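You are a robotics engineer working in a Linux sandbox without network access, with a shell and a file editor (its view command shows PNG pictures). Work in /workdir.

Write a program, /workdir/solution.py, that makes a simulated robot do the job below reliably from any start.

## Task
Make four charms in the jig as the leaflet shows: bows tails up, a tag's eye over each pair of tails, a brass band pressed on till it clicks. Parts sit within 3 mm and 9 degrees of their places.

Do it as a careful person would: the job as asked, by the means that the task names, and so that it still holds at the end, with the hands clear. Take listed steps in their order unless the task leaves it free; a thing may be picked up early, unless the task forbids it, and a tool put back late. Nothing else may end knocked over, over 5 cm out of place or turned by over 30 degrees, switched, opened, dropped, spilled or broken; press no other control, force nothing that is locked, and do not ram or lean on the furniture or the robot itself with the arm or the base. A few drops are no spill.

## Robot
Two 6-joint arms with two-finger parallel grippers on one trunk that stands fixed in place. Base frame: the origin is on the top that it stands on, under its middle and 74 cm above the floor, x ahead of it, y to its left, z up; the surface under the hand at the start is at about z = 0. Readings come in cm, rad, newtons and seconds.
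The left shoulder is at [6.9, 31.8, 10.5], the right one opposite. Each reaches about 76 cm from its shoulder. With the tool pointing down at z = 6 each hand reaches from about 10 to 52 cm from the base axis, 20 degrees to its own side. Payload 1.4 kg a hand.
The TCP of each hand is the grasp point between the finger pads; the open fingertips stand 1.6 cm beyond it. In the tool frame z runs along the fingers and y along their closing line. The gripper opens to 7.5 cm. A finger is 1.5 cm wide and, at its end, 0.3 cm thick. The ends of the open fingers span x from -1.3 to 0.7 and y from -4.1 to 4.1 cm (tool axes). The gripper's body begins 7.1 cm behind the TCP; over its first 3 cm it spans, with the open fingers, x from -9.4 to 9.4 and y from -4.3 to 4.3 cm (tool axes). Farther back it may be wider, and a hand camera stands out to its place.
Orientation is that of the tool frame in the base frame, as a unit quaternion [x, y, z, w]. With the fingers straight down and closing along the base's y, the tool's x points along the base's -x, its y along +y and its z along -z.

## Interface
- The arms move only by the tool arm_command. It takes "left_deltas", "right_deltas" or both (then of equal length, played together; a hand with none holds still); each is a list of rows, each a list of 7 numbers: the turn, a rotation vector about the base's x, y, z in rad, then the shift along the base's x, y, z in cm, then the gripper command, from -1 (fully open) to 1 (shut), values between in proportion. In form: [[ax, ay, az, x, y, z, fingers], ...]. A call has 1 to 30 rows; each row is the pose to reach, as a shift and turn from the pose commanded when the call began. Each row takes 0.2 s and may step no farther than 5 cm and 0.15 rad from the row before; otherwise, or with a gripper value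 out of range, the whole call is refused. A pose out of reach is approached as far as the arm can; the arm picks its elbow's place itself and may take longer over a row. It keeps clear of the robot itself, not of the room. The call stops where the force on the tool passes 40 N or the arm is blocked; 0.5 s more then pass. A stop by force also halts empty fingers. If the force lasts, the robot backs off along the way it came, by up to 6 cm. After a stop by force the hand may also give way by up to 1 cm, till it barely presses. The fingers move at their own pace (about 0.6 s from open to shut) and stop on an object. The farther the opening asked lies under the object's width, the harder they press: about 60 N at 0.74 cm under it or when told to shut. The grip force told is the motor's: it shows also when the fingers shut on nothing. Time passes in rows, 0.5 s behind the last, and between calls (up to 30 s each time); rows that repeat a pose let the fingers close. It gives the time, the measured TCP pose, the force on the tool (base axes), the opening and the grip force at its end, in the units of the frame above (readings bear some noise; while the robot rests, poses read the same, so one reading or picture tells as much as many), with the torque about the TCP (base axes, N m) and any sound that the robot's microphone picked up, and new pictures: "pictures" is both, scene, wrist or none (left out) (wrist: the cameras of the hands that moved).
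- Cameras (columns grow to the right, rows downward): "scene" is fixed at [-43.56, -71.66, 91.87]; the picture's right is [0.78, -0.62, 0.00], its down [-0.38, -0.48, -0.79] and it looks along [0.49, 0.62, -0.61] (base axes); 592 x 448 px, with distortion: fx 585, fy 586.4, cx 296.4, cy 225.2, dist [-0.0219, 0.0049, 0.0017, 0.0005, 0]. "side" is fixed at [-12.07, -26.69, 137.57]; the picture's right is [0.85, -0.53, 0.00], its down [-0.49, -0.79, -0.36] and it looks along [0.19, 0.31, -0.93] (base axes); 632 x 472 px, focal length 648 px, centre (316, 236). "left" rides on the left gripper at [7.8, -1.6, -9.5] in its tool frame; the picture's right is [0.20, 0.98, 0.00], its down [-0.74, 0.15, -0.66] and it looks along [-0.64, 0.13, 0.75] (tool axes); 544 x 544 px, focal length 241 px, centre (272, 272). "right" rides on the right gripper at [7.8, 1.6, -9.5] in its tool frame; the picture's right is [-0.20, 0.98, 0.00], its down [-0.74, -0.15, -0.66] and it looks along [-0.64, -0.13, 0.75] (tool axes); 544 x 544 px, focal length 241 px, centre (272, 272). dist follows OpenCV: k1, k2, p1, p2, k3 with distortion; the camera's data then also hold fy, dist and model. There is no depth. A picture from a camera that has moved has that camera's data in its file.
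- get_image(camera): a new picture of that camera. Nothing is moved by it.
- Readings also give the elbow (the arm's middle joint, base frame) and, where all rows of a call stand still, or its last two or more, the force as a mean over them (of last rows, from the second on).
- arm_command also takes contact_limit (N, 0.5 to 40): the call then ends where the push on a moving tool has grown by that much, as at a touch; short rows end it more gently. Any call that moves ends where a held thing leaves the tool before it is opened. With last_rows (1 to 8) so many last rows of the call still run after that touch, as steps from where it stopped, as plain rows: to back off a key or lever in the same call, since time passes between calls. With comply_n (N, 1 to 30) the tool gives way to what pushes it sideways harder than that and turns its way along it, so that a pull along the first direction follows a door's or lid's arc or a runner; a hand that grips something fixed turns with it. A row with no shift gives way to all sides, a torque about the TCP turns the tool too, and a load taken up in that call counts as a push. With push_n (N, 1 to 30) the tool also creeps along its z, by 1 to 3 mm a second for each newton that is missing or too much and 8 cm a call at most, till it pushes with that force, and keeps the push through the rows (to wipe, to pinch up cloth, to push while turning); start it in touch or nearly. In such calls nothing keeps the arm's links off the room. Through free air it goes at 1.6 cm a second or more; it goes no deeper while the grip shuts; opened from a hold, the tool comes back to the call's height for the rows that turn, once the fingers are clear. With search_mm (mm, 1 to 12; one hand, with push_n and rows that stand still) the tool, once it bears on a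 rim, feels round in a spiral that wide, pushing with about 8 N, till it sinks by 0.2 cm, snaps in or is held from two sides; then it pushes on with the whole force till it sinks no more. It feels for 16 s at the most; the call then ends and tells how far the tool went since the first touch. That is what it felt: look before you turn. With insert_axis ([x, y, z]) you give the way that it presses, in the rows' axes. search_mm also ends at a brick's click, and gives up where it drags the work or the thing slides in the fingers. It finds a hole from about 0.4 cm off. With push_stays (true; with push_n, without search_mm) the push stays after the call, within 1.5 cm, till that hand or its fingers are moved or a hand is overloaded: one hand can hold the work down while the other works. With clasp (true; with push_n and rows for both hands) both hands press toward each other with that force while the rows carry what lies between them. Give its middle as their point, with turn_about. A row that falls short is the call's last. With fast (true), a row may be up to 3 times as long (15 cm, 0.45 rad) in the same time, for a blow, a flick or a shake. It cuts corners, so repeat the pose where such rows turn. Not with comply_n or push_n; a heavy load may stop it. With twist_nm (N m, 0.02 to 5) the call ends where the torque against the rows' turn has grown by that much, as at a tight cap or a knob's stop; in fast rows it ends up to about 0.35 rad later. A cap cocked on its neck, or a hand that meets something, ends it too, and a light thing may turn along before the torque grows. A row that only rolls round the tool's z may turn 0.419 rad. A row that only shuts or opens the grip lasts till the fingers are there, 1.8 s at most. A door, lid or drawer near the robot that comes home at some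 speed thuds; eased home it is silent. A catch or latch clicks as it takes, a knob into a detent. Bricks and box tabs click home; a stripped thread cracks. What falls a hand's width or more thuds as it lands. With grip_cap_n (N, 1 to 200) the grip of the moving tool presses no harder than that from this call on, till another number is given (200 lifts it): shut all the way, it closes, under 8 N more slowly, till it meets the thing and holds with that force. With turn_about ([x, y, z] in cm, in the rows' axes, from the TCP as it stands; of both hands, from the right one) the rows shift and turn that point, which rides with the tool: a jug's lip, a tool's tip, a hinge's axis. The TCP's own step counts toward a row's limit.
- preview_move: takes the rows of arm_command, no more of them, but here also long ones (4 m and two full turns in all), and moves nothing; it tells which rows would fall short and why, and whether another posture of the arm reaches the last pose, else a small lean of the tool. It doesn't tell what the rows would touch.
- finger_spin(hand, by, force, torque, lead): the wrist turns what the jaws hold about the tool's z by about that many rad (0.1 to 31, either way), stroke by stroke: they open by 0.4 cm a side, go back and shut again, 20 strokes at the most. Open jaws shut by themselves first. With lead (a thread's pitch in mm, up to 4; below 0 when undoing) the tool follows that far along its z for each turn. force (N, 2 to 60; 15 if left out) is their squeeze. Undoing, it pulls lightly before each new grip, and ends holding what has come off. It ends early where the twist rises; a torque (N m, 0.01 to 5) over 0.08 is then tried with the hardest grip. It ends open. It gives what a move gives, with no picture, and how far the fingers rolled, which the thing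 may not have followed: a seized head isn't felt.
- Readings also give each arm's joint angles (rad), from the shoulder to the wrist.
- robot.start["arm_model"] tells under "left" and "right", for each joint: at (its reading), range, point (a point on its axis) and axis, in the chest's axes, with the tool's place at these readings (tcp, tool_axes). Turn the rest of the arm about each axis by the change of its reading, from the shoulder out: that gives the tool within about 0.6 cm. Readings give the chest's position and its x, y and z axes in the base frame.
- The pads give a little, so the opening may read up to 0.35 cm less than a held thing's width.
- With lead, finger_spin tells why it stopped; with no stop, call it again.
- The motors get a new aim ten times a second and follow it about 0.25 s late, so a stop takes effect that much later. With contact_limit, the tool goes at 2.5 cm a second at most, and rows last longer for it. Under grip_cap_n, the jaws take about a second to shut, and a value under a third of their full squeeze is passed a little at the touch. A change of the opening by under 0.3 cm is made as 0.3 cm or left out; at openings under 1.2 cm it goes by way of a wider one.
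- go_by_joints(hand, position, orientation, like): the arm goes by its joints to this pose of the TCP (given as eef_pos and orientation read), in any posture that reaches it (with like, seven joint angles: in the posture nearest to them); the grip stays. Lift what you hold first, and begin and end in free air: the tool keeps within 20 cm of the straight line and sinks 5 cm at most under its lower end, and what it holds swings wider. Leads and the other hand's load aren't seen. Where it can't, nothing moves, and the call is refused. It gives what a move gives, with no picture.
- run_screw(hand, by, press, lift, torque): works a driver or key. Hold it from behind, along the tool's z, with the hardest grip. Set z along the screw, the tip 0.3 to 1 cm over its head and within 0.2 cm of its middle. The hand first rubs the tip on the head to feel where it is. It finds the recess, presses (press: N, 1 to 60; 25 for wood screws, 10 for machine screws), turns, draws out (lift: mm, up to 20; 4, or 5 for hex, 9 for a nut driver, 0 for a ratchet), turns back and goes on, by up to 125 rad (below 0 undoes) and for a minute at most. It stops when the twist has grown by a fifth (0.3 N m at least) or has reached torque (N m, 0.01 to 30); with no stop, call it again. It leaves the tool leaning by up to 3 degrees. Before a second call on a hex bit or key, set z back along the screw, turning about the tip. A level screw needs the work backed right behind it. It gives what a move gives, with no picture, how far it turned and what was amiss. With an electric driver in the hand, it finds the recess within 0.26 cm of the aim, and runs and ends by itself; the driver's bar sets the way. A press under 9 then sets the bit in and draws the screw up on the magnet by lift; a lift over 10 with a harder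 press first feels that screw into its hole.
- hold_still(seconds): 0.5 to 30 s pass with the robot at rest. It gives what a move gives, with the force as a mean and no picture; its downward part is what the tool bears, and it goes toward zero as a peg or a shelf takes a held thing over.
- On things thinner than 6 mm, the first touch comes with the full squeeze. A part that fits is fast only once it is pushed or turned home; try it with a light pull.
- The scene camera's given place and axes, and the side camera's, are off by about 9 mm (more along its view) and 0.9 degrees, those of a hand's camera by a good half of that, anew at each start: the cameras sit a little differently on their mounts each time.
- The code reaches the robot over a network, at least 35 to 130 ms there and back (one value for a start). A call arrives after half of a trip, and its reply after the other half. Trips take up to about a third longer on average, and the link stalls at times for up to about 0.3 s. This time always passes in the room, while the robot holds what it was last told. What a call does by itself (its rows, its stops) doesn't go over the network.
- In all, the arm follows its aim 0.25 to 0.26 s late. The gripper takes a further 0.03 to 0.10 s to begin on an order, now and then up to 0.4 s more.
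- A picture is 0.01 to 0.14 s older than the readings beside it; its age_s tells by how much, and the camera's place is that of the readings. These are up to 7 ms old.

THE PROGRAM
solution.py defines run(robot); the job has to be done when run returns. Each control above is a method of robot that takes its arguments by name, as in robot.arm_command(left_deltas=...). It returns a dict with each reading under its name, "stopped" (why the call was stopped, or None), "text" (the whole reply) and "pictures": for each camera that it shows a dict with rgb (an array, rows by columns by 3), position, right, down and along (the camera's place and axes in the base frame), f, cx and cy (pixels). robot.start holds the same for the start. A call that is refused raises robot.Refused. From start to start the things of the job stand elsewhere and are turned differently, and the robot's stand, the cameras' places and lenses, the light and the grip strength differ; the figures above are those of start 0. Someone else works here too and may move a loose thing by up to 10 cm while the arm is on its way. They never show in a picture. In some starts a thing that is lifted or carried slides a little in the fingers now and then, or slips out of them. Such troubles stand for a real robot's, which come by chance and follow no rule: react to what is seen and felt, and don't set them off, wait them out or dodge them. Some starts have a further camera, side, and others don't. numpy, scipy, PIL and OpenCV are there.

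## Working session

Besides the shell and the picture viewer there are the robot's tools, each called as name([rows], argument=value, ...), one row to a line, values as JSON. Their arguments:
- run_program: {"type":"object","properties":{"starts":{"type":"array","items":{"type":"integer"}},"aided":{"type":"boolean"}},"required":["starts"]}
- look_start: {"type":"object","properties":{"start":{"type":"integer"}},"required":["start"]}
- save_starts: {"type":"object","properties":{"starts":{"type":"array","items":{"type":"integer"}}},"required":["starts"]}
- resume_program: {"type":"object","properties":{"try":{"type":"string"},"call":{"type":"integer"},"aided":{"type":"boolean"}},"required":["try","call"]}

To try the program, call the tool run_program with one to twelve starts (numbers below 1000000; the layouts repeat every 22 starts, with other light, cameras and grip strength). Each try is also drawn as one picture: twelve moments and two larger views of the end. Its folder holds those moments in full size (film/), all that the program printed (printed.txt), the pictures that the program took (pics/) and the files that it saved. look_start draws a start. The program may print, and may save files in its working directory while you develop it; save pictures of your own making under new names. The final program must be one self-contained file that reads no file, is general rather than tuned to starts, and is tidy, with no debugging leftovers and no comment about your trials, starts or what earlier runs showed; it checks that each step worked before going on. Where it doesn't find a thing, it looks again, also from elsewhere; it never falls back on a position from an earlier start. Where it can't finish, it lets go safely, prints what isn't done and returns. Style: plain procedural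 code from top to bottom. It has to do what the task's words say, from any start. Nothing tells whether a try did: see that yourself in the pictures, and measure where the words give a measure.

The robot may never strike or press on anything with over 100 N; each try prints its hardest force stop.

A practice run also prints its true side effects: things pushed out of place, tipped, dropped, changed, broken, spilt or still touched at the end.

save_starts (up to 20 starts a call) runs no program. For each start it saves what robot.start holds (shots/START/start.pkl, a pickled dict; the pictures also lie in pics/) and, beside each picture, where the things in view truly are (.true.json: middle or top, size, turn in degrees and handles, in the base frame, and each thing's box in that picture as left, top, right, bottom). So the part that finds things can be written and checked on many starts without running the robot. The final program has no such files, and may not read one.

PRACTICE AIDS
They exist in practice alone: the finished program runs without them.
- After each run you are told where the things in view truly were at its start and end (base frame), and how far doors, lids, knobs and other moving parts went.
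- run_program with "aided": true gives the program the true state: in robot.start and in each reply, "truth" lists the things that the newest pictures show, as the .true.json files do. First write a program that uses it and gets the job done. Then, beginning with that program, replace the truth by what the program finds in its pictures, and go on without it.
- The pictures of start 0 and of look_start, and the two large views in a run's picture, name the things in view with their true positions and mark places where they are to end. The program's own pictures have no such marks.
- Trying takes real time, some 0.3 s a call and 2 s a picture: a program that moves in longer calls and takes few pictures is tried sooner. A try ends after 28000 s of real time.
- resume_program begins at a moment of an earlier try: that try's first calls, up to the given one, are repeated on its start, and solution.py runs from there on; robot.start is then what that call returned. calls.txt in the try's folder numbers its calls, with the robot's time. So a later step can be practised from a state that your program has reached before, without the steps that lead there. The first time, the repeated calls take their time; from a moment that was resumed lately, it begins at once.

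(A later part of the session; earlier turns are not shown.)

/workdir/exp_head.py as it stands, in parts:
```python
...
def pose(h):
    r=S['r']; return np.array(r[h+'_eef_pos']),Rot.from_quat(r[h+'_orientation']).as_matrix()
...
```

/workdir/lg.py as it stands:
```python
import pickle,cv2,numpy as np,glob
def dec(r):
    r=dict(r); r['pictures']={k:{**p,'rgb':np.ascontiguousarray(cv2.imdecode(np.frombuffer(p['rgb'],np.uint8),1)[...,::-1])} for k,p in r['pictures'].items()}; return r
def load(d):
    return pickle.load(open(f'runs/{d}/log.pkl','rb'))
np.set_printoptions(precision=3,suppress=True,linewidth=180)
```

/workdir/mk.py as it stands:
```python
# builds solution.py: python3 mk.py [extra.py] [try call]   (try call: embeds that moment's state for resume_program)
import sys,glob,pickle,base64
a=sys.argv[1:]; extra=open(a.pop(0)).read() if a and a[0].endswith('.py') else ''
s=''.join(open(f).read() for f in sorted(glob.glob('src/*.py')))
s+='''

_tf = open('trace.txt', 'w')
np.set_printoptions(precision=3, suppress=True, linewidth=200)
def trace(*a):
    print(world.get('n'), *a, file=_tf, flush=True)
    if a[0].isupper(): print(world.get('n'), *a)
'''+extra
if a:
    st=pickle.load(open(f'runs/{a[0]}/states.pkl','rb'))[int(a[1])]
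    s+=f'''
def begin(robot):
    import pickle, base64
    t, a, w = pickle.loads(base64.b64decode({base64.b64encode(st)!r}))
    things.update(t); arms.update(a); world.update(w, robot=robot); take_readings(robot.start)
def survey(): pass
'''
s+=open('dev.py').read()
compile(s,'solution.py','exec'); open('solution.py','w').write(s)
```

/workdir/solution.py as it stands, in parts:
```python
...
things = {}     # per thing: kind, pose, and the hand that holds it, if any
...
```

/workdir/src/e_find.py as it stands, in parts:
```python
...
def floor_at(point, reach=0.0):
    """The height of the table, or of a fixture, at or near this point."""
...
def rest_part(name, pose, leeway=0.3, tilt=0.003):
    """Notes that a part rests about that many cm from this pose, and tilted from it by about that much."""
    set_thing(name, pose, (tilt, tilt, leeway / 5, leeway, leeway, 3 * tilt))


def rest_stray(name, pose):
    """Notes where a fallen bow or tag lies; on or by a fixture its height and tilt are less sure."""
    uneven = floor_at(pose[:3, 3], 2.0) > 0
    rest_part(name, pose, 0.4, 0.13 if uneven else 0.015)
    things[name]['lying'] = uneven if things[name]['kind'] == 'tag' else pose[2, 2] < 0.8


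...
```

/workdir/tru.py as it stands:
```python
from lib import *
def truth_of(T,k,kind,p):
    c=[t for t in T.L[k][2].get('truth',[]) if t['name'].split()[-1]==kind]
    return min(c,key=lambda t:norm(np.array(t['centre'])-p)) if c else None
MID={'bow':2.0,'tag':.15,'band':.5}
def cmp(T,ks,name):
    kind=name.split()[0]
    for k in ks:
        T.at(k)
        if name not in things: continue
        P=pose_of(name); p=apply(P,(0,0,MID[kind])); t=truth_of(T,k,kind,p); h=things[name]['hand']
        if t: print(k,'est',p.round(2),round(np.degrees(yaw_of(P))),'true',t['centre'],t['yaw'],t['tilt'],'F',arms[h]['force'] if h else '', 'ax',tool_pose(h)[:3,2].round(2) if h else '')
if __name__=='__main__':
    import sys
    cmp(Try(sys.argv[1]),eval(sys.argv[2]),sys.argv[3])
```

```bash
cd /workdir; python3 tru.py 023_start9 "[40,41,42,43,44,45,46,47,48,49,50,51,52,53,54,59]" "bow 17" | cut -c1-170; grep -E "^[0-9]+ (stray|plan|closed|twist)" runs/023_start9/trace.txt | cut -c1-170 | head -14; python3 tru.py 023_start12 "[47,48,49,50,51,52,53,54,55,56,57,58,59,60,61,62]" "bow 15" | cut -c1-170; grep -E "^[0-9]+ (stray|plan|closed|twist)" runs/023_start12/trace.txt | cut -c1-170 | sed -n 5,30p
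```

```text
40 est [24.62 27.89  2.  ] 9 true [24.8, 28.4, 2.0] -81.0 0 F  ax 
41 est [24.56 27.95  2.57] 9 true [24.8, 28.4, 2.0] -81.0 0 F  ax 
42 est [24.54 27.92  2.78] 9 true [24.8, 28.4, 2.0] -81.0 0 F  ax 
43 est [24.56 27.92  2.26] 9 true [24.8, 28.4, 2.0] -81.0 0 F  ax 
44 est [24.56 27.92  2.27] 9 true [24.8, 28.4, 2.0] -81.0 0 F  ax 
45 est [24.63 27.94  2.18] 9 true [24.8, 28.4, 2.0] -81.0 0 F  ax 
46 est [24.64 27.93  2.2 ] 9 true [24.8, 28.4, 2.0] -81.0 0 F  ax 
47 est [24.64 27.92  2.2 ] 9 true [24.8, 28.3, 2.0] -82.0 0 F [ 0.  -0.1  0.5] ax [-0.08 -0.02 -1.  ]
48 est [24.54 27.9   4.34] 9 true [24.7, 28.3, 4.2] -82.0 0 F [-3.7  1.8 -2. ] ax [-0.08 -0.02 -1.  ]
49 est [25.05 27.97  8.95] 9 true [25.2, 28.3, 8.7] -82.0 0 F [ 0.3 -0.4 -1.3] ax [-0.08 -0.02 -1.  ]
50 est [22.   24.6   8.98] -1 true [22.2, 24.9, 8.8] -92.0 5 F [1.6 0.  1. ] ax [-0. -0. -1.]
51 est [21.9  24.52  4.94] -1 true [22.1, 24.8, 4.8] -92.0 5 F [0.  0.5 1.2] ax [ 0.01 -0.   -1.  ]
52 est [21.84 24.57  3.93] -1 true [22.1, 24.9, 3.8] -92.0 5 F [ 0.7 -0.9  0.9] ax [ 0. -0. -1.]
53 est [21.87 24.55  3.85] -1 true [22.1, 24.8, 3.7] -92.0 5 F [-1.3 -1.   6.1] ax [ 0. -0. -1.]
54 est [21.88 24.56  3.85] -1 true [22.1, 24.8, 3.7] -92.0 5 F [ 0.4 -1.5 12.9] ax [ 0. -0. -1.]
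59 est [21.79 24.61  3.83] -1 true [22.0, 24.9, 3.7] -92.0 5 F [ 2.3  0.6 11.9] ax [ 0.01  0.   -1.  ]
12 plan bow 4 0 left 0.17661152675660868 [ 0.  0. -1.] [21.704 24.703  0.799]
17 closed bow 4 0.2 [-0.001 -0.003 -0.003 -0.079 -0.054 -0.161]
40 stray bow 4 [24.762 27.986  0.963] (9, 0, 0) 0.69 1.2166666666666677
40 stray tag 4 [24.762 27.986  0.963] (78, 25, 42) 0.54 1.8645895042720322
40 stray bow 1 [55.163 59.662  0.697] (132, 0, 0) 0.34 1.2166666666666677
40 plan bow 17 0 left 0.19548945202975454 [ 0.  0. -1.] [21.701 24.668  0.795]
47 closed bow 17 0.27 [-0.003 -0.004  0.004  0.011  0.003 -0.125]
51 twist 0.81 -1.5720763264124322 -0.3 0.20648525315535807
56 twist 0.81 -1.5720763264124322 -0.3 0.20648525315535807
61 twist 0.8 -1.5720763264124322 -0.3 0.20648525315535807
66 twist 0.84 -3.0720763264124322 -0.3 0.20648525315535807
72 twist 0.81 -1.5720763264124322 -0.3 0.20648525315535807
78 twist 0.81 -1.5720763264124322 -0.3 0.20648525315535807
83 twist 0.81 -3.0720763264124322 -0.3 0.20648525315535807
47 est [19.58  4.63  3.6 ] -6 true [18.9, 5.1, 3.6] -91.0 0 F  ax 
48 est [19.58  4.63  3.6 ] -6 true [18.9, 5.1, 3.6] -91.0 0 F  ax 
49 est [19.36  4.56  4.31] -6 true [18.9, 5.1, 3.6] -91.0 0 F  ax 
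50 est [19.32  4.59  4.35] -6 true [18.9, 5.1, 3.6] -91.0 0 F  ax 
51 est [19.33  4.59  3.91] -6 true [18.9, 5.1, 3.6] -91.0 0 F  ax 
52 est [19.29  4.61  3.99] -6 true [18.9, 5.1, 3.6] -91.0 0 F  ax 
53 est [19.34  4.6   3.92] -6 true [18.9, 5.1, 3.6] -91.0 0 F  ax 
54 est [19.33  4.55  3.93] -6 true [18.9, 5.1, 3.6] -91.0 1 F [0.1 0.8 1. ] ax [-0.13  0.04 -0.99]
55 est [19.26  4.51  5.92] -6 true [18.9, 5.1, 5.6] -91.0 1 F [-0.9 -1.3 -1.4] ax [-0.14  0.03 -0.99]
56 est [19.72  4.45  8.93] -6 true [19.2, 5.1, 8.6] -91.0 2 F [3.3 5.3 0.9] ax [-0.13  0.04 -0.99]
57 est [26.89 -6.32  8.73] -3 true [27.0, -5.4, 8.5] -88.0 8 F [3.1 4.  2.7] ax [-0.   -0.01 -1.  ]
58 est [27.26 -6.17  4.95] 1 true [27.4, -5.1, 4.7] -88.0 8 F [ 0.1 -0.5  0.9] ax [ 0. -0. -1.]
59 est [27.15 -6.22  3.93] -3 true [27.3, -5.2, 3.7] -92.0 8 F [2.8 2.9 3. ] ax [ 0.  0. -1.]
60 est [27.13 -6.2   3.94] -3 true [27.3, -5.2, 3.7] -93.0 8 F [-0.6 -0.7 -0.3] ax [ 0.  0. -1.]
61 est [27.13 -6.17  3.95] -3 true [27.3, -5.2, 3.7] -93.0 8 F [-0.6 -1.8 -0.6] ax [-0. -0. -1.]
62 est [27.15 -6.16  3.93] -3 true [27.3, -5.2, 3.7] -93.0 8 F [0.5 0.5 3.5] ax [-0. -0. -1.]
47 stray bow 2 [20.036  3.994  1.878] (-6, 0, 0) 0.73 2.8166666666666678
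47 stray tag 2 [20.036  3.994  1.878] (285, -25, 28) 0.44 2.7051344981635053
47 plan bow 15 0 right 0.3211423044891369 [ 0.  0. -1.] [27.211 -6.116  0.777]
54 closed bow 15 0.22 [ 0.003 -0.022 -0.001  0.086  0.057 -0.023]
58 twist 0.8 4.510597095862855 -0.75 -0.03035844908387114
64 twist 0.81 1.578463219382783 -0.75 -4.540955544946726
69 twist 0.81 1.578463219382783 -0.75 -4.540955544946726
75 twist 0.78 1.578463219382783 -0.75 -4.540955544946726
79 twist 0.82 1.578463219382783 -0.75 -4.540955544946726
84 twist 0.79 1.578463219382783 -0.75 -4.540955544946726
90 twist 0.8 1.578463219382783 -0.75 -4.540955544946726
118 stray bow 2 [33.619 -2.056  1.342] (111, 0, 0) 0.31 1.2166666666666677
118 stray tag 2 [33.619 -2.056  1.342] (39, 0, 0) 0.26 0.15000000000000005
118 plan bow 15 0 left 0.819783553551489 [ 0.174  0.    -0.985] [27.163 -6.129  0.768]
123 closed bow 15 0.22 [ 0.004  0.002 -0.001 -0.084  0.062 -0.18 ]
128 twist 0.87 0.026065488192034993 0.15 -0.07467220777278114
136 twist 0.87 -2.973934511807965 0.15 -0.07467220777278114
143 twist 0.87 -1.473934511807965 0.15 -0.07467220777278114
148 twist 0.87 -2.973934511807965 0.15 -0.07467220777278114
157 plan tag 5 0 right 2.1528316085052035 [ 0.342  0.    -0.94 ] [25.289 -6.086  2.563]
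165 closed tag 5 1.69 [ 0.002  0.002  0.003 -0.06   0.021 -0.041]
184 stray tag 5 [ 28.85  -33.461  -0.202] (168, 0, 0) 0.89 0.15000000000000005
184 stray bow 5 [ 28.85  -33.461  -0.202] (258, 0, 90) 0.48 0.3798076211353317
184 plan tag 16 0 right 3.58356883959065 [ 0.  0. -1.] [25.302 -6.071  2.563]
186 plan tag 16 0 right 3.3009530010371924 [ 0.342  0.    -0.94 ] [25.316 -6.052  2.562]
203 stray tag 3 [ 20.055 -33.867   0.113] (171, 0, 0) 0.75 0.15000000000000005
```

```bash
cd /workdir; python3 - <<'EOF'
def sub(f,a,b):
    s=open(f).read(); assert s.count(a)==1,(f,a,s.count(a)); open(f,'w').write(s.replace(a,b))
E='src/e_find.py'
sub(E,"""    \"\"\"Notes where a fallen bow or tag lies; on or by a fixture its height and tilt are less sure.\"\"\"
    uneven = floor_at(pose[:3, 3], 2.0) > 0
    rest_part(name, pose, 0.4, 0.13 if uneven else 0.015)
    things[name]['lying'] = uneven if things[name]['kind'] == 'tag' else pose[2, 2] < 0.8
""","""    \"\"\"Notes where a fallen bow or tag is; if it lies on or by a fixture, its height and tilt are less sure.\"\"\"
    uneven = floor_at(pose[:3, 3], 2.0) > 0
    things[name]['lying'] = uneven if things[name]['kind'] == 'tag' else pose[2, 2] < 0.8
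    rest_part(name, pose, 0.4, 0.13 if uneven and things[name]['lying'] else 0.005)
""")
EOF
python3 mk.py; cp -r src old/src_024; cp solution.py old/solution_024.py
cat evt.py | head -30
```

```text
# places at which a thing shows up anew while no hand holds it
import sys
from lg import *
for d in sys.argv[1:]:
    L=load(d); known=[]; out=[]; cnt={}
    for k,(m,kw,r) in enumerate(L):
        if 'truth' not in r or 'left_eef_pos' not in r: continue
        for t in r['truth']:
            n=t['name'].split()[-1]; c=np.array(t.get('centre',t.get('top')))
            if any(np.linalg.norm(c-r[h+'_eef_pos'])<4.5 and r[h+'_finger_force']>3 and r[h+'_finger_gap']>0.05 for h in('left','right')): continue
            if any(a==n and np.linalg.norm(c-b)<0.6 for a,b in known): continue
            known.append((n,c)); cnt[n]=cnt.get(n,0)+1
            near=any(np.linalg.norm(c-r[h+'_eef_pos'])<4.5 for h in('left','right'))
            if cnt[n]>(4 if n in('bow','tag','band') else 1) and not(near and t['tilt']<12 and c[2]>2.5): out.append(f"{k}:{n}{c.tolist()} t{t['tilt']}{' near' if near else ''}")
    print(d,len(L),'; '.join(out[:8]))
```

run_program(starts=[110,111,112,113,114,115,116,117,118,119,120,121], aided=true)

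```text
start 110: the program ran to its end; ended at 387 s after 262 calls; force stops 0; side effects: none; picture: runs/024_start110/film.png
truly, at the start (base frame, cm): stiff-tailed bow middle [15.5, 41.3, 2.8], turned -50.0 degrees; blank tag middle [17.6, -4.5, 2.0], turned -32.0 degrees; stiff-tailed bow middle [20.0, 35.8, 2.8], turned -50.0 degrees; blank tag middle [15.3, -8.3, 2.0], turned -32.0 degrees; stiff-tailed bow middle [20.4, 45.4, 2.8], turned -50.0 degrees; blank tag middle [12.9, -12.0, 2.0], turned -32.0 degrees; stiff-tailed bow middle [25.0, 39.9, 2.8], turned -50.0 degrees; blank tag middle [10.6, -15.7, 2.0], turned -32.0 degrees; brass crimp band middle [33.8, -7.3, 0.5], turned 39.0 degrees; brass crimp band middle [26.2, -7.4, 1.3], turned -97.0 degrees; brass crimp band middle [39.4, 14.2, 0.5], turned 19.0 degrees; brass crimp band middle [37.3, 3.7, 0.5], turned 178.0 degrees; bow holder middle [20.2, 40.6, 0.8], turned -50.0 degrees; box of crimp bands middle [63.6, -29.0, 4.0], turned -96.0 degrees; tag rest middle [16.7, -11.7, 0.9], turned -122.0 degrees
truly, at the end (base frame, cm): stiff-tailed bow middle [26.9, 5.2, 2.8], turned -90.0 degrees; blank tag middle [25.1, 24.9, 2.8], turned -1.0 degrees; stiff-tailed bow middle [26.9, 11.7, 2.8], turned -90.0 degrees; blank tag middle [25.1, 18.3, 2.8], turned 0.0 degrees; stiff-tailed bow middle [26.9, 24.8, 2.8], turned -90.0 degrees; blank tag middle [25.1, 11.7, 2.8], turned 1.0 degrees; stiff-tailed bow middle [26.9, 18.3, 2.8], turned -90.0 degrees; blank tag middle [25.1, 5.1, 2.8], turned -1.0 degrees; brass crimp band middle [26.9, 5.2, 3.5], turned -22.0 degrees; brass crimp band middle [26.9, 11.7, 3.5], turned 22.0 degrees; brass crimp band middle [26.9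, 24.8, 3.5], turned 50.0 degrees; brass crimp band middle [26.9, 18.3, 3.5], turned -153.0 degrees; bow holder middle [20.2, 40.6, 0.8], turned -50.0 degrees; tag rest middle [16.7, -11.7, 0.9], turned -122.0 degrees; dish middle [27.1, -86.0, 1.3], turned 0.0 degrees
calls 263 real 1919 cpu 52

start 111: the program ran to its end; ended at 388 s after 272 calls; force stops 0; side effects: none; picture: runs/024_start111/film.png
truly, at the start (base frame, cm): stiff-tailed bow middle [13.5, 44.7, 2.8], turned -74.0 degrees; blank tag middle [19.8, -11.0, 2.0], turned 17.0 degrees; stiff-tailed bow middle [15.4, 37.8, 2.8], turned -74.0 degrees; blank tag middle [21.1, -15.2, 2.0], turned 17.0 degrees; stiff-tailed bow middle [19.6, 46.5, 2.8], turned -74.0 degrees; blank tag middle [22.5, -19.4, 2.0], turned 17.0 degrees; stiff-tailed bow middle [21.6, 39.5, 2.8], turned -74.0 degrees; blank tag middle [23.8, -23.6, 2.0], turned 17.0 degrees; brass crimp band middle [39.2, -9.4, 0.5], turned -51.0 degrees; brass crimp band middle [34.7, 10.6, 0.5], turned 48.0 degrees; brass crimp band middle [33.3, 15.7, 0.5], turned -9.0 degrees; leaflet middle [52.3, 21.0, 13.3], turned -84.0 degrees; tag rest middle [24.7, -16.4, 0.9], turned -73.0 degrees; box of crimp bands middle [63.6, -29.0, 4.0], turned -96.0 degrees; bow holder middle [17.5, 42.1, 0.8], turned -74.0 degrees; red cord cone middle [63.6, 57.0, 8.4], turned -90.0 degrees
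truly, at the end (base frame, cm): stiff-tailed bow middle [26.9, 11.8, 2.8], turned -90.0 degrees; blank tag middle [25.0, 24.8, 2.8], turned 0.0 degrees; blank tag middle [25.1, 18.3, 2.8], turned -2.0 degrees; blank tag middle [25.1, 11.7, 2.8], turned 0.0 degrees; stiff-tailed bow middle [26.9, 24.9, 2.8], turned -90.0 degrees; blank tag middle [25.1, 5.1, 2.8], turned -2.0 degrees; brass crimp band middle [26.9, 5.0, 3.5], turned -53.0 degrees; bow holder middle [17.5, 42.1, 0.8], turned -74.0 degrees; tag rest middle [24.7, -16.4, 0.9], turned -73.0 degrees; tape measure middle [13.6, -87.2, 0.9], turned -90.0 degrees; dish middle [27.1, -86.0, 1.3], turned 0.0 degrees
calls 273 real 1920 cpu 44

start 112: the program ran to its end; ended at 359 s after 258 calls; force stops 0; side effects: none; picture: runs/024_start112/film.png
truly, at the start (base frame, cm): stiff-tailed bow middle [29.5, 57.1, 2.8], turned -78.0 degrees; blank tag middle [30.2, 10.1, 2.0], turned 2.0 degrees; stiff-tailed bow middle [31.0, 50.0, 2.8], turned -78.0 degrees; blank tag middle [30.4, 5.7, 2.0], turned 2.0 degrees; stiff-tailed bow middle [35.7, 58.4, 2.8], turned -78.0 degrees; blank tag middle [30.6, 1.3, 2.0], turned 2.0 degrees; stiff-tailed bow middle [37.2, 51.4, 2.8], turned -78.0 degrees; blank tag middle [30.7, -3.1, 2.0], turned 2.0 degrees; brass crimp band middle [15.9, 21.1, 1.3], turned -2.0 degrees; brass crimp band middle [27.6, 38.3, 0.5], turned 91.0 degrees; brass crimp band middle [26.8, 22.4, 0.5], turned -112.0 degrees; brass crimp band middle [30.0, 24.7, 0.5], turned 18.0 degrees; leaflet middle [52.2, 30.2, 13.3], turned -90.0 degrees; box of crimp bands middle [58.6, -19.0, 4.0], turned -96.0 degrees; bow holder middle [33.3, 54.2, 0.8], turned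 -78.0 degrees; tag rest middle [33.5, 3.6, 0.9], turned -88.0 degrees
truly, at the end (base frame, cm): stiff-tailed bow middle [21.9, 28.3, 2.8], turned -90.0 degrees; blank tag middle [20.1, 34.9, 2.8], turned 0.0 degrees; stiff-tailed bow middle [21.9, 34.9, 2.8], turned -90.0 degrees; blank tag middle [20.1, 28.3, 2.8], turned 0.0 degrees; stiff-tailed bow middle [21.9, 15.1, 2.8], turned -90.0 degrees; blank tag middle [20.0, 21.7, 2.8], turned 0.0 degrees; stiff-tailed bow middle [21.9, 21.7, 2.8], turned -90.0 degrees; blank tag middle [20.1, 15.1, 2.8], turned 0.0 degrees; brass crimp band middle [21.9, 15.1, 3.5], turned 116.0 degrees; brass crimp band middle [21.9, 21.7, 3.5], turned 58.0 degrees; brass crimp band middle [21.9, 28.3, 3.5], turned -84.0 degrees; brass crimp band middle [21.9, 34.9, 3.5], turned 16.0 degrees; bow holder middle [33.3, 54.2, 0.8], turned -78.0 degrees; dish middle [22.1, -76.0, 1.3], turned 0.0 degrees; tape measure middle [8.6, -77.2, 0.9], turned -90.0 degrees; leaflet middle [52.2, 30.2, 13.3], turned -90.0 degrees
19 RELAY band 13
calls 259 real 1816 cpu 45

start 113: the program ran to its end; ended at 480 s after 304 calls; force stops 0; side effects: none; picture: runs/024_start113/film.png
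truly, at the start (base frame, cm): stiff-tailed bow middle [13.7, 6.8, 2.8], turned -122.0 degrees; blank tag middle [17.1, -37.3, 2.0], turned 0.0 degrees; stiff-tailed bow middle [9.8, 0.7, 2.8], turned -122.0 degrees; blank tag middle [17.2, -41.7, 2.0], turned 0.0 degrees; stiff-tailed bow middle [19.1, 3.4, 2.8], turned -122.0 degrees; blank tag middle [17.2, -46.1, 2.0], turned 0.0 degrees; stiff-tailed bow middle [15.2, -2.7, 2.8], turned -122.0 degrees; blank tag middle [17.2, -50.5, 2.0], turned 0.0 degrees; brass crimp band middle [33.5, -54.0, 0.5], turned -3.0 degrees; brass crimp band middle [16.1, -12.9, 0.5], turned -177.0 degrees; brass crimp band middle [33.7, -43.6, 0.5], turned -175.0 degrees; brass crimp band middle [32.4, -22.6, 0.5], turned 178.0 degrees; tag rest middle [20.2, -43.8, 0.9], turned -90.0 degrees; red cord cone middle [63.6, 27.0, 8.4], turned -90.0 degrees; bow holder middle [14.5, 2.0, 0.8], turned -122.0 degrees; leaflet middle [49.7, -9.2, 13.3], turned -102.0 degrees
truly, at the end (base frame, cm): stiff-tailed bow middle [26.9, -5.1, 2.8], turned 90.0 degrees; blank tag middle [17.1, -37.3, 2.0], turned 0.0 degrees; stiff-tailed bow middle [26.9, -18.3, 2.8], turned -90.0 degrees; blank tag middle [25.1, -5.1, 2.8], turned 0.0 degrees; stiff-tailed bow middle [27.1, -11.7, 2.8], turned 90.0 degrees; blank tag middle [25.2, -11.9, 3.1], turned 6.0 degrees; stiff-tailed bow middle [24.1, -11.0, 2.4], turned 86.0 degrees; blank tag middle [25.1, -18.3, 2.8], turned 0.0 degrees; brass crimp band middle [27.2, -11.7, 3.5], turned 54.0 degrees; brass crimp band middle [16.1, -12.9, 0.5], turned -177.0 degrees; brass crimp band middle [26.9, -18.3, 3.5], turned -131.0 degrees; tag rest middle [20.2, -43.8, 0.9], turned -90.0 degrees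; bow holder middle [14.4, 2.0, 0.8], turned -122.0 degrees; red cord cone middle [63.6, 27.0, 8.4], turned -90.0 degrees
85 TROUBLE bow 1 the arm was stopped
137 TROUBLE bow 3 no bow within reach was found
149 TROUBLE bow 3 no bow within reach was found
163 TROUBLE bow 3 no bow within reach was found
176 TROUBLE bow 3 no bow within reach was found
190 TROUBLE bow 3 no bow within reach was found
202 TROUBLE bow 3 no bow within reach was found
Charm 4 has no bow: no bow within reach was found.
Not done: the bow of charm 4, the tag of charm 4, the band of charm 4.
calls 305 real 2137 cpu 56

start 114: the program ran to its end; ended at 378 s after 273 calls; force stops 0; side effects: none; picture: runs/024_start114/film.png
truly, at the start (base frame, cm): stiff-tailed bow middle [27.0, 17.6, 2.8], turned -82.0 degrees; blank tag middle [22.1, -40.2, 2.0], turned -12.0 degrees; stiff-tailed bow middle [28.1, 10.5, 2.8], turned -82.0 degrees; blank tag middle [21.1, -44.5, 2.0], turned -12.0 degrees; stiff-tailed bow middle [33.4, 18.5, 2.8], turned -82.0 degrees; blank tag middle [20.2, -48.8, 2.0], turned -12.0 degrees; stiff-tailed bow middle [34.4, 11.4, 2.8], turned -82.0 degrees; blank tag middle [19.2, -53.1, 2.0], turned -12.0 degrees; brass crimp band middle [36.7, -22.6, 0.5], turned -96.0 degrees; brass crimp band middle [31.8, -25.1, 0.5], turned -37.0 degrees; brass crimp band middle [28.6, -33.3, 0.5], turned 101.0 degrees; brass crimp band middle [31.6, -21.0, 0.5], turned 78.0 degrees; bow holder middle [30.7, 14.5, 0.8], turned -82.0 degrees; red cord cone middle [63.6, 27.0, 8.4], turned -90.0 degrees; tag rest middle [23.6, -47.3, 0.9], turned -102.0 degrees; leaflet middle [53.9, -4.0, 13.3], turned -76.0 degrees
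truly, at the end (base frame, cm): stiff-tailed bow middle [26.9, -5.1, 2.8], turned -90.0 degrees; blank tag middle [25.0, -5.1, 2.8], turned -1.0 degrees; stiff-tailed bow middle [26.9, -11.7, 2.8], turned -90.0 degrees; blank tag middle [25.0, -11.6, 2.8], turned 0.0 degrees; stiff-tailed bow middle [26.9, -24.9, 2.8], turned -90.0 degrees; blank tag middle [25.1, -18.3, 2.8], turned 1.0 degrees; stiff-tailed bow middle [26.9, -18.3, 2.8], turned -90.0 degrees; blank tag middle [25.0, -24.9, 2.8], turned -1.0 degrees; brass crimp band middle [26.9, -18.3, 3.5], turned -96.0 degrees; brass crimp band middle [26.9, -5.1, 3.5], turned -37.0 degrees; brass crimp band middle [26.9, -24.9, 3.5], turned 130.0 degrees; brass crimp band middle [26.9, -11.7, 3.5], turned 80.0 degrees; tag rest middle [23.6, -47.3, 0.9], turned -102.0 degrees; bow holder middle [30.7, 14.4, 0.8], turned -82.0 degrees; red cord cone middle [63.6, 27.0, 8.4], turned -90.0 degrees
124 BLOCKED bow 3 0.3 [0.156 0.013 0.661] -0.0 -0.0
calls 274 real 1888 cpu 44

start 115: the program ran to its end; ended at 365 s after 261 calls; force stops 0; side effects: none; picture: runs/024_start115/film.png
truly, at the start (base frame, cm): stiff-tailed bow middle [24.5, 36.1, 2.8], turned -65.0 degrees; blank tag middle [22.7, -18.8, 2.0], turned -21.0 degrees; stiff-tailed bow middle [27.5, 29.6, 2.8], turned -65.0 degrees; blank tag middle [21.1, -22.9, 2.0], turned -21.0 degrees; stiff-tailed bow middle [30.3, 38.8, 2.8], turned -65.0 degrees; blank tag middle [19.6, -27.0, 2.0], turned -21.0 degrees; stiff-tailed bow middle [33.3, 32.2, 2.8], turned -65.0 degrees; blank tag middle [18.0, -31.1, 2.0], turned -21.0 degrees; brass crimp band middle [33.1, -5.0, 0.5], turned 41.0 degrees; brass crimp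 band middle [51.5, -23.9, 0.5], turned 145.0 degrees; brass crimp band middle [36.9, -24.6, 0.5], turned 9.0 degrees; brass crimp band middle [34.3, 10.1, 0.5], turned -177.0 degrees; bow holder middle [28.9, 34.2, 0.8], turned -65.0 degrees; tag rest middle [23.2, -26.0, 0.9], turned -111.0 degrees; leaflet middle [52.3, 6.4, 13.3], turned -98.0 degrees; box of crimp bands middle [63.6, -39.0, 4.0], turned -96.0 degrees
truly, at the end (base frame, cm): stiff-tailed bow middle [26.9, 8.3, 2.8], turned -90.0 degrees; blank tag middle [25.0, 14.8, 2.8], turned 1.0 degrees; stiff-tailed bow middle [26.9, -4.9, 2.8], turned -90.0 degrees; blank tag middle [25.0, 1.7, 2.8], turned 0.0 degrees; stiff-tailed bow middle [26.9, 14.9, 2.8], turned -90.0 degrees; blank tag middle [25.0, 8.3, 2.8], turned 0.0 degrees; stiff-tailed bow middle [26.9, 1.7, 2.8], turned -90.0 degrees; blank tag middle [25.1, -4.8, 2.8], turned 1.0 degrees; brass crimp band middle [26.9, 8.3, 3.5], turned 159.0 degrees; brass crimp band middle [26.9, -4.9, 3.5], turned 176.0 degrees; brass crimp band middle [26.9, 1.7, 3.5], turned 4.0 degrees; brass crimp band middle [26.9, 14.9, 3.5], turned -165.0 degrees; bow holder middle [28.8, 34.2, 0.8], turned -65.0 degrees; tag rest middle [23.2, -26.0, 0.9], turned -111.0 degrees
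calls 262 real 1842 cpu 39

start 116: the program ran to its end; ended at 403 s after 308 calls; force stops 0; side effects: none; picture: runs/024_start116/film.png
truly, at the start (base frame, cm): stiff-tailed bow middle [19.3, 14.3, 2.8], turned -77.0 degrees; blank tag middle [16.8, -39.2, 2.0], turned -20.0 degrees; stiff-tailed bow middle [20.8, 7.3, 2.8], turned -77.0 degrees; blank tag middle [15.4, -43.4, 2.0], turned -20.0 degrees; stiff-tailed bow middle [25.5, 15.7, 2.8], turned -77.0 degrees; blank tag middle [13.9, -47.5, 2.0], turned -20.0 degrees; stiff-tailed bow middle [27.1, 8.7, 2.8], turned -77.0 degrees; blank tag middle [12.4, -51.6, 2.0], turned -20.0 degrees; brass crimp band middle [17.8, -64.0, 0.5], turned 11.0 degrees; brass crimp band middle [39.2, -43.9, 0.5], turned -9.0 degrees; brass crimp band middle [33.2, -16.5, 0.5], turned -9.0 degrees; brass crimp band middle [33.2, -19.7, 0.5], turned 120.0 degrees; leaflet middle [57.1, -14.0, 13.3], turned -96.0 degrees; red cord cone middle [63.6, 27.0, 8.4], turned -90.0 degrees; bow holder middle [23.2, 11.5, 0.8], turned -77.0 degrees; tag rest middle [17.4, -46.4, 0.9], turned -110.0 degrees
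truly, at the end (base frame, cm): stiff-tailed bow middle [26.9, -18.2, 2.8], turned -90.0 degrees; blank tag middle [25.0, -24.9, 2.8], turned 0.0 degrees; stiff-tailed bow middle [26.9, -5.0, 2.8], turned -90.0 degrees; blank tag middle [25.0, -5.1, 2.8], turned 0.0 degrees; stiff-tailed bow middle [26.9, -24.9, 2.8], turned -90.0 degrees; blank tag middle [25.0, -11.7, 2.8], turned 1.0 degrees; stiff-tailed bow middle [26.9, -11.7, 2.8], turned -90.0 degrees; blank tag middle [25.0, -18.2, 2.8], turned 0.0 degrees; brass crimp band middle [26.9, -24.9, 3.5], turned 100.0 degrees; brass crimp band middle [26.9, -18.2, 3.5], turned 37.0 degrees; brass crimp band middle [26.9, -5.0, 3.5], turned -24.0 degrees; brass crimp band middle [26.9, -11.7, 3.5], turned 123.0 degrees; tag rest middle [17.4, -46.4, 0.9], turned -110.0 degrees; bow holder middle [23.1, 11.4, 0.8], turned -77.0 degrees; red cord cone middle [63.6, 27.0, 8.4], turned -90.0 degrees
104 SLID -3.5003203651974664 0.45000000000000007
167 BLOCKED tag 11 1.0 [0.225 0.245 0.802] -0.02 0.14
174 BLOCKED tag 11 1.0 [-0.063  0.157  0.663] 0.01 0.11
184 BLOCKED tag 11 1.0 [-0.467  0.081  0.665] 0.0 0.1
calls 309 real 2059 cpu 47

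start 117: the program ran to its end; ended at 369 s after 258 calls; force stops 0; side effects: none; picture: runs/024_start117/film.png
truly, at the start (base frame, cm): stiff-tailed bow middle [24.2, 30.9, 2.8], turned -123.0 degrees; blank tag middle [25.4, -29.9, 2.0], turned -23.0 degrees; stiff-tailed bow middle [20.3, 24.8, 2.8], turned -123.0 degrees; blank tag middle [23.7, -34.0, 2.0], turned -23.0 degrees; stiff-tailed bow middle [29.6, 27.4, 2.8], turned -123.0 degrees; blank tag middle [21.9, -38.0, 2.0], turned -23.0 degrees; stiff-tailed bow middle [25.7, 21.3, 2.8], turned -123.0 degrees; blank tag middle [20.2, -42.1, 2.0], turned -23.0 degrees; brass crimp band middle [32.6, -16.9, 0.5], turned 128.0 degrees; brass crimp band middle [27.1, -22.9, 0.5], turned -92.0 degrees; brass crimp band middle [41.4, -49.4, 0.5], turned 38.0 degrees; leaflet middle [49.9, -9.9, 13.3], turned -94.0 degrees; bow holder middle [25.0, 26.1, 0.8], turned -123.0 degrees; tag rest middle [25.6, -37.2, 0.9], turned -113.0 degrees; red cord cone middle [63.6, 37.0, 8.4], turned -90.0 degrees; box of crimp bands middle [63.6, -49.0, 4.0], turned -96.0 degrees
truly, at the end (base frame, cm): stiff-tailed bow middle [26.9, -8.2, 2.8], turned -90.0 degrees; blank tag middle [25.0, -8.3, 2.8], turned 0.0 degrees; stiff-tailed bow middle [26.9, -14.9, 2.8], turned -90.0 degrees; blank tag middle [25.0, 4.9, 2.8], turned -1.0 degrees; stiff-tailed bow middle [26.9, -1.6, 2.8], turned -90.0 degrees; blank tag middle [25.0, -14.8, 2.8], turned 0.0 degrees; stiff-tailed bow middle [26.9, 4.9, 2.8], turned -90.0 degrees; blank tag middle [25.1, -1.6, 2.8], turned 0.0 degrees; brass crimp band middle [26.9, 4.9, 3.5], turned 97.0 degrees; brass crimp band middle [26.9, -1.6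, 3.5], turned -96.0 degrees; brass crimp band middle [26.9, -8.2, 3.5], turned 82.0 degrees; tag rest middle [25.6, -37.2, 0.9], turned -113.0 degrees; bow holder middle [25.0, 26.1, 0.8], turned -123.0 degrees; red cord cone middle [63.6, 37.0, 8.4], turned -90.0 degrees
calls 259 real 1886 cpu 40

start 118: the program ran to its end; ended at 396 s after 280 calls; force stops 0; side effects: none; picture: runs/024_start118/film.png
truly, at the start (base frame, cm): stiff-tailed bow middle [26.9, 47.4, 2.8], turned -116.0 degrees; blank tag middle [12.3, -5.7, 2.0], turned 3.0 degrees; stiff-tailed bow middle [23.8, 40.9, 2.8], turned -116.0 degrees; blank tag middle [12.6, -10.1, 2.0], turned 3.0 degrees; stiff-tailed bow middle [32.7, 44.7, 2.8], turned -116.0 degrees; blank tag middle [12.8, -14.5, 2.0], turned 3.0 degrees; stiff-tailed bow middle [29.6, 38.2, 2.8], turned -116.0 degrees; blank tag middle [13.0, -18.9, 2.0], turned 3.0 degrees; brass crimp band middle [35.7, 5.5, 0.5], turned 36.0 degrees; brass crimp band middle [35.3, 23.6, 0.5], turned -177.0 degrees; brass crimp band middle [33.2, -2.2, 0.5], turned -171.0 degrees; brass crimp band middle [36.0, -18.5, 0.5], turned 76.0 degrees; bow holder middle [28.2, 42.8, 0.8], turned -116.0 degrees; box of crimp bands middle [63.6, -29.0, 4.0], turned -96.0 degrees; leaflet middle [56.3, 7.4, 13.3], turned -104.0 degrees; tag rest middle [15.7, -12.1, 0.9], turned -87.0 degrees
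truly, at the end (base frame, cm): stiff-tailed bow middle [26.9, 5.2, 2.8], turned -90.0 degrees; blank tag middle [25.0, 24.8, 2.8], turned 0.0 degrees; stiff-tailed bow middle [26.9, 11.7, 2.8], turned -90.0 degrees; blank tag middle [25.0, 18.3, 2.8], turned 0.0 degrees; stiff-tailed bow middle [26.9, 18.3, 2.8], turned -90.0 degrees; blank tag middle [25.1, 11.7, 2.8], turned 0.0 degrees; stiff-tailed bow middle [26.9, 24.9, 2.8], turned -90.0 degrees; blank tag middle [25.1, 5.1, 2.8], turned -1.0 degrees; brass crimp band middle [26.9, 18.3, 3.5], turned -173.0 degrees; brass crimp band middle [26.9, 11.7, 3.5], turned 174.0 degrees; brass crimp band middle [26.9, 5.2, 3.5], turned 54.0 degrees; bow holder middle [28.2, 42.8, 0.8], turned -116.0 degrees; tag rest middle [15.7, -12.1, 0.9], turned -87.0 degrees; dish middle [27.1, -86.0, 1.3], turned 0.0 degrees
calls 281 real 1985 cpu 44

start 119: the program ran to its end; ended at 534 s after 314 calls; force stops 0; side effects: none; picture: runs/024_start119/film.png
truly, at the start (base frame, cm): stiff-tailed bow middle [18.4, 44.8, 2.8], turned -56.0 degrees; blank tag middle [12.6, -8.6, 2.0], turned 3.0 degrees; stiff-tailed bow middle [22.4, 38.8, 2.8], turned -56.0 degrees; blank tag middle [12.8, -13.0, 2.0], turned 3.0 degrees; stiff-tailed bow middle [23.7, 48.3, 2.8], turned -56.0 degrees; blank tag middle [13.1, -17.4, 2.0], turned 3.0 degrees; stiff-tailed bow middle [27.7, 42.4, 2.8], turned -56.0 degrees; blank tag middle [13.3, -21.8, 2.0], turned 3.0 degrees; brass crimp band middle [5.1, -14.2, 0.5], turned 91.0 degrees; brass crimp band middle [11.8, 16.1, 0.5], turned 12.0 degrees; brass crimp band middle [29.4, 16.6, 0.5], turned -149.0 degrees; brass crimp band middle [36.5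, -23.0, 0.5], turned 30.0 degrees; bow holder middle [23.0, 43.6, 0.8], turned -56.0 degrees; box of crimp bands middle [58.6, -29.0, 4.0], turned -96.0 degrees; leaflet middle [44.1, 2.7, 13.3], turned -97.0 degrees; tag rest middle [16.0, -15.0, 0.9], turned -87.0 degrees
truly, at the end (base frame, cm): stiff-tailed bow middle [21.9, 5.1, 2.8], turned -90.0 degrees; blank tag middle [20.0, 24.9, 2.8], turned 0.0 degrees; stiff-tailed bow middle [21.9, 18.3, 2.8], turned -90.0 degrees; blank tag middle [20.0, 18.3, 2.8], turned 0.0 degrees; stiff-tailed bow middle [21.9, 11.7, 2.8], turned -90.0 degrees; blank tag middle [20.1, 11.7, 2.8], turned 0.0 degrees; stiff-tailed bow middle [21.9, 24.9, 2.8], turned -90.0 degrees; blank tag middle [20.0, 5.2, 2.8], turned 0.0 degrees; brass crimp band middle [21.9, 18.3, 3.5], turned 75.0 degrees; brass crimp band middle [21.9, 5.1, 3.5], turned 26.0 degrees; brass crimp band middle [21.9, 24.9, 3.5], turned -108.0 degrees; brass crimp band middle [21.9, 11.7, 3.5], turned 40.0 degrees; bow holder middle [23.0, 43.6, 0.8], turned -56.0 degrees; tag rest middle [16.0, -15.0, 0.9], turned -87.0 degrees; dish middle [22.1, -86.0, 1.3], turned 0.0 degrees
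188 TROUBLE band 1 the band is not where it was
206 TROUBLE band 1 the band is not where it was
272 TROUBLE band 3 the band is not where it was
calls 315 real 2320 cpu 91

start 120: the program ran to its end; ended at 446 s after 296 calls; force stops 0; side effects: none; picture: runs/024_start120/film.png
truly, at the start (base frame, cm): stiff-tailed bow middle [7.6, 59.5, 2.8], turned -68.0 degrees; blank tag middle [10.4, 1.4, 2.0], turned 2.0 degrees; stiff-tailed bow middle [10.3, 52.8, 2.8], turned -68.0 degrees; blank tag middle [10.5, -3.0, 2.0], turned 2.0 degrees; stiff-tailed bow middle [13.5, 61.9, 2.8], turned -68.0 degrees; blank tag middle [10.7, -7.4, 2.0], turned 2.0 degrees; stiff-tailed bow middle [16.2, 55.2, 2.8], turned -68.0 degrees; blank tag middle [10.8, -11.8, 2.0], turned 2.0 degrees; brass crimp band middle [28.6, 4.3, 0.5], turned 0.0 degrees; brass crimp band middle [22.2, 7.7, 0.5], turned -84.0 degrees; leaflet middle [45.3, 18.9, 13.3], turned -86.0 degrees; box of crimp bands middle [53.6, -19.0, 4.0], turned -96.0 degrees; bow holder middle [11.9, 57.3, 0.8], turned -68.0 degrees; tag rest middle [13.6, -5.1, 0.9], turned -88.0 degrees; red cord cone middle [53.6, 67.0, 8.4], turned -90.0 degrees
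truly, at the end (base frame, cm): stiff-tailed bow middle [16.9, 34.9, 2.8], turned -89.0 degrees; blank tag middle [15.0, 34.8, 2.8], turned 0.0 degrees; stiff-tailed bow middle [16.9, 15.2, 2.8], turned -90.0 degrees; blank tag middle [15.1, 28.3, 2.8], turned 0.0 degrees; stiff-tailed bow middle [16.9, 21.7, 2.8], turned -90.0 degrees; blank tag middle [15.1, 21.7, 2.8], turned 0.0 degrees; stiff-tailed bow middle [16.9, 28.3, 2.8], turned -90.0 degrees; blank tag middle [15.0, 15.1, 2.8], turned 0.0 degrees; brass crimp band middle [16.9, 34.9, 3.5], turned 14.0 degrees; bow holder middle [11.9, 57.3, 0.8], turned -68.0 degrees; dish middle [17.1, -76.0, 1.3], turned 0.0 degrees; tape measure middle [3.6, -77.2, 0.9], turned -90.0 degrees
20 TROUBLE bow 0 the fingers missed the bow
calls 297 real 2208 cpu 54

start 121: the program ran to its end; ended at 376 s after 283 calls; force stops 0; side effects: none; picture: runs/024_start121/film.png
truly, at the start (base frame, cm): stiff-tailed bow middle [12.8, 8.8, 2.8], turned -61.0 degrees; blank tag middle [29.9, -38.0, 2.0], turned 1.0 degrees; stiff-tailed bow middle [16.3, 2.6, 2.8], turned -61.0 degrees; blank tag middle [30.0, -42.4, 2.0], turned 1.0 degrees; stiff-tailed bow middle [18.4, 12.0, 2.8], turned -61.0 degrees; blank tag middle [30.1, -46.8, 2.0], turned 1.0 degrees; stiff-tailed bow middle [21.9, 5.7, 2.8], turned -61.0 degrees; blank tag middle [30.3, -51.2, 2.0], turned 1.0 degrees; brass crimp band middle [36.2, -31.3, 0.5], turned 132.0 degrees; brass crimp band middle [14.2, -9.8, 0.5], turned 106.0 degrees; brass crimp band middle [33.3, -26.5, 0.5], turned 125.0 degrees; brass crimp band middle [28.9, -24.7, 1.3], turned 66.0 degrees; leaflet middle [51.7, -7.1, 13.3], turned -98.0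 degrees; red cord cone middle [63.6, 27.0, 8.4], turned -90.0 degrees; tag rest middle [33.1, -44.5, 0.9], turned -89.0 degrees; bow holder middle [17.4, 7.3, 0.8], turned -61.0 degrees
truly, at the end (base frame, cm): stiff-tailed bow middle [26.9, -18.2, 2.8], turned -90.0 degrees; blank tag middle [25.0, -5.1, 2.8], turned 0.0 degrees; stiff-tailed bow middle [26.9, -11.6, 2.8], turned -90.0 degrees; blank tag middle [25.1, -11.7, 2.8], turned 1.0 degrees; stiff-tailed bow middle [26.9, -24.9, 2.8], turned -90.0 degrees; blank tag middle [25.1, -18.3, 2.8], turned 1.0 degrees; stiff-tailed bow middle [26.9, -5.0, 2.8], turned -90.0 degrees; blank tag middle [25.1, -24.9, 2.8], turned 0.0 degrees; brass crimp band middle [26.9, -11.6, 3.5], turned 171.0 degrees; brass crimp band middle [26.9, -24.9, 3.5], turned 35.0 degrees; brass crimp band middle [26.9, -18.2, 3.5], turned 83.0 degrees; brass crimp band middle [26.9, -5.0, 3.5], turned 81.0 degrees; tag rest middle [33.1, -44.5, 0.9], turned -89.0 degrees; bow holder middle [17.4, 7.3, 0.8], turned -61.0 degrees; red cord cone middle [63.6, 27.0, 8.4], turned -90.0 degrees
17 RELAY band 13
calls 284 real 1960 cpu 50
```

```bash
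cd /workdir; python3 evt.py $(cd runs; ls -d 024_start*) | cut -c1-330; grep -E "^[0-9]+ (stray|plan|closed|TROUBLE|parts bow)" runs/024_start113/trace.txt | cut -c1-170 | sed -n 7,40p; python3 - <<'EOF'
from lg import *
L=load('024_start113')
for k in (83,84,85,86): print(k,L[k][2]['stopped'],L[k][2]['text'][:200].replace('\n',' | '),L[k][2].get('heard'))
EOF
```

```text
024_start110 263 
024_start111 273 
024_start112 259 23:band[29.5, 30.5, 0.5] t0 near
024_start113 305 85:bow[24.0, -11.1, 2.4] t46; 222:tag[25.3, -11.7, 3.1] t16 near
024_start114 274 
024_start115 262 
024_start116 309 
024_start117 259 
024_start118 281 
024_start119 315 
024_start120 297 
024_start121 284 21:band[32.8, -19.4, 0.5] t0 near
77 plan bow 4 1 right 0.32881928449725617 [-0.  0. -1.] [ 26.994 -11.514   0.772]
82 closed bow 4 0.26 [ 0.003 -0.004  0.001 -0.018  0.015 -0.372]
85 TROUBLE bow 1 the arm was stopped
99 parts bow [(array([ 24.6, -10.9,   0.8]), 4)]
99 stray bow 4 [ 24.501 -10.727   1.63 ] (204, 129, 0) 0.57 2.6856306166076673
99 stray tag 4 [ 24.501 -10.727   1.63 ] (72, 25, 28) 0.49 2.2223118085303537
99 plan bow 3 1 right 0.33547716477757095 [-0.  0. -1.] [ 26.971 -11.492   0.769]
106 closed bow 3 0.26 [ 0.003 -0.    -0.001  0.056 -0.03  -0.135]
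117 plan bow 2 2 right 0.8948856573079307 [ 0.  0. -1.] [ 26.884 -18.069   0.765]
124 closed bow 2 0.22 [ 0.005  0.002 -0.003  0.025 -0.106  0.082]
137 TROUBLE bow 3 no bow within reach was found
149 parts bow [(array([ 24.5, -10.8,   0.8]), 4)]
149 stray bow 4 [ 24.45  -10.688   1.555] (198, 129, 0) 0.57 2.6856306166076673
149 stray tag 4 [ 24.45  -10.688   1.555] (78, 25, 28) 0.48 2.2223118085303537
149 TROUBLE bow 3 no bow within reach was found
163 parts bow [(array([ 24. , -11.1,   0.8]), 4)]
163 stray bow 4 [ 24.349 -10.874   1.69 ] (201, 129, 0) 0.44 2.6856306166076673
163 stray tag 4 [ 24.349 -10.874   1.69 ] (273, -25, 14) 0.43 1.7478494893071832
163 TROUBLE bow 3 no bow within reach was found
176 parts bow [(array([ 24.5, -10.8,   0.8]), 4)]
176 stray bow 4 [ 24.49  -10.67    1.578] (201, 129, 0) 0.6 2.6856306166076673
176 stray tag 4 [ 24.49  -10.67    1.578] (78, 25, 28) 0.48 2.2223118085303537
176 TROUBLE bow 3 no bow within reach was found
190 parts bow [(array([ 24.1, -11. ,   0.8]), 4)]
190 stray bow 4 [ 24.361 -10.852   1.81 ] (198, 129, 0) 0.43 2.6856306166076673
190 stray tag 4 [ 24.361 -10.852   1.81 ] (273, -25, 14) 0.45 1.7478494893071832
190 TROUBLE bow 3 no bow within reach was found
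202 parts bow [(array([ 24.4, -11. ,   0.8]), 4)]
202 stray bow 4 [ 24.362 -10.787   1.801] (201, 129, 0) 0.61 2.6856306166076673
202 stray tag 4 [ 24.362 -10.787   1.801] (78, 25, 28) 0.48 2.2223118085303537
202 TROUBLE bow 3 no bow within reach was found
202 plan tag 7 1 right 4.449902834297061 [ 0.     0.342 -0.94 ] [ 25.005 -11.471   2.57 ]
208 closed tag 7 5.06 [ 0.    -0.002 -0.002 -0.023  0.086 -0.057]
224 plan tag 8 2 right 0.4706238956305506 [ 0.  0. -1.] [ 24.923 -18.078   2.562]
83 None time: 138.2 | left_eef_pos: [25.53, 33.65, 15.99] | left_orientation: [-0.093, 0.996, -0.002, -0.01] | left_contact_force: [0.2, -0.1, 1.0] | left_torque: [-0.03, -0.02, -0.02] | left_finger_gap: 7.49 | left_fing None
84 None time: 139.4 | left_eef_pos: [25.53, 33.65, 15.99] | left_orientation: [-0.094, 0.996, -0.002, -0.01] | left_contact_force: [-0.4, -0.1, -0.3] | left_torque: [-0.02, -0.03, 0.02] | left_finger_gap: 7.49 | left_fin None
85 stopped in row 24 (right hand): the held thing left the tool; the commanded pose is now the measured one time: 144.7 | left_eef_pos: [25.53, 33.65, 15.99] | left_orientation: [-0.094, 0.996, -0.002, -0.01] | left_contact_force: [0.4, -0.2, 0.1] | left_torque: [-0.01, 0.02, 0.01] | left_finger_gap: 7.49 | left_finger None
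86 None time: 146.0 | left_eef_pos: [25.53, 33.65, 15.99] | left_orientation: [-0.094, 0.996, -0.002, -0.01] | left_contact_force: [0.4, 1.4, 0.1] | left_mean force: [-0.17, 0.19, 0.0] | left_torque: [-0.02, -0.01, -0. None
```

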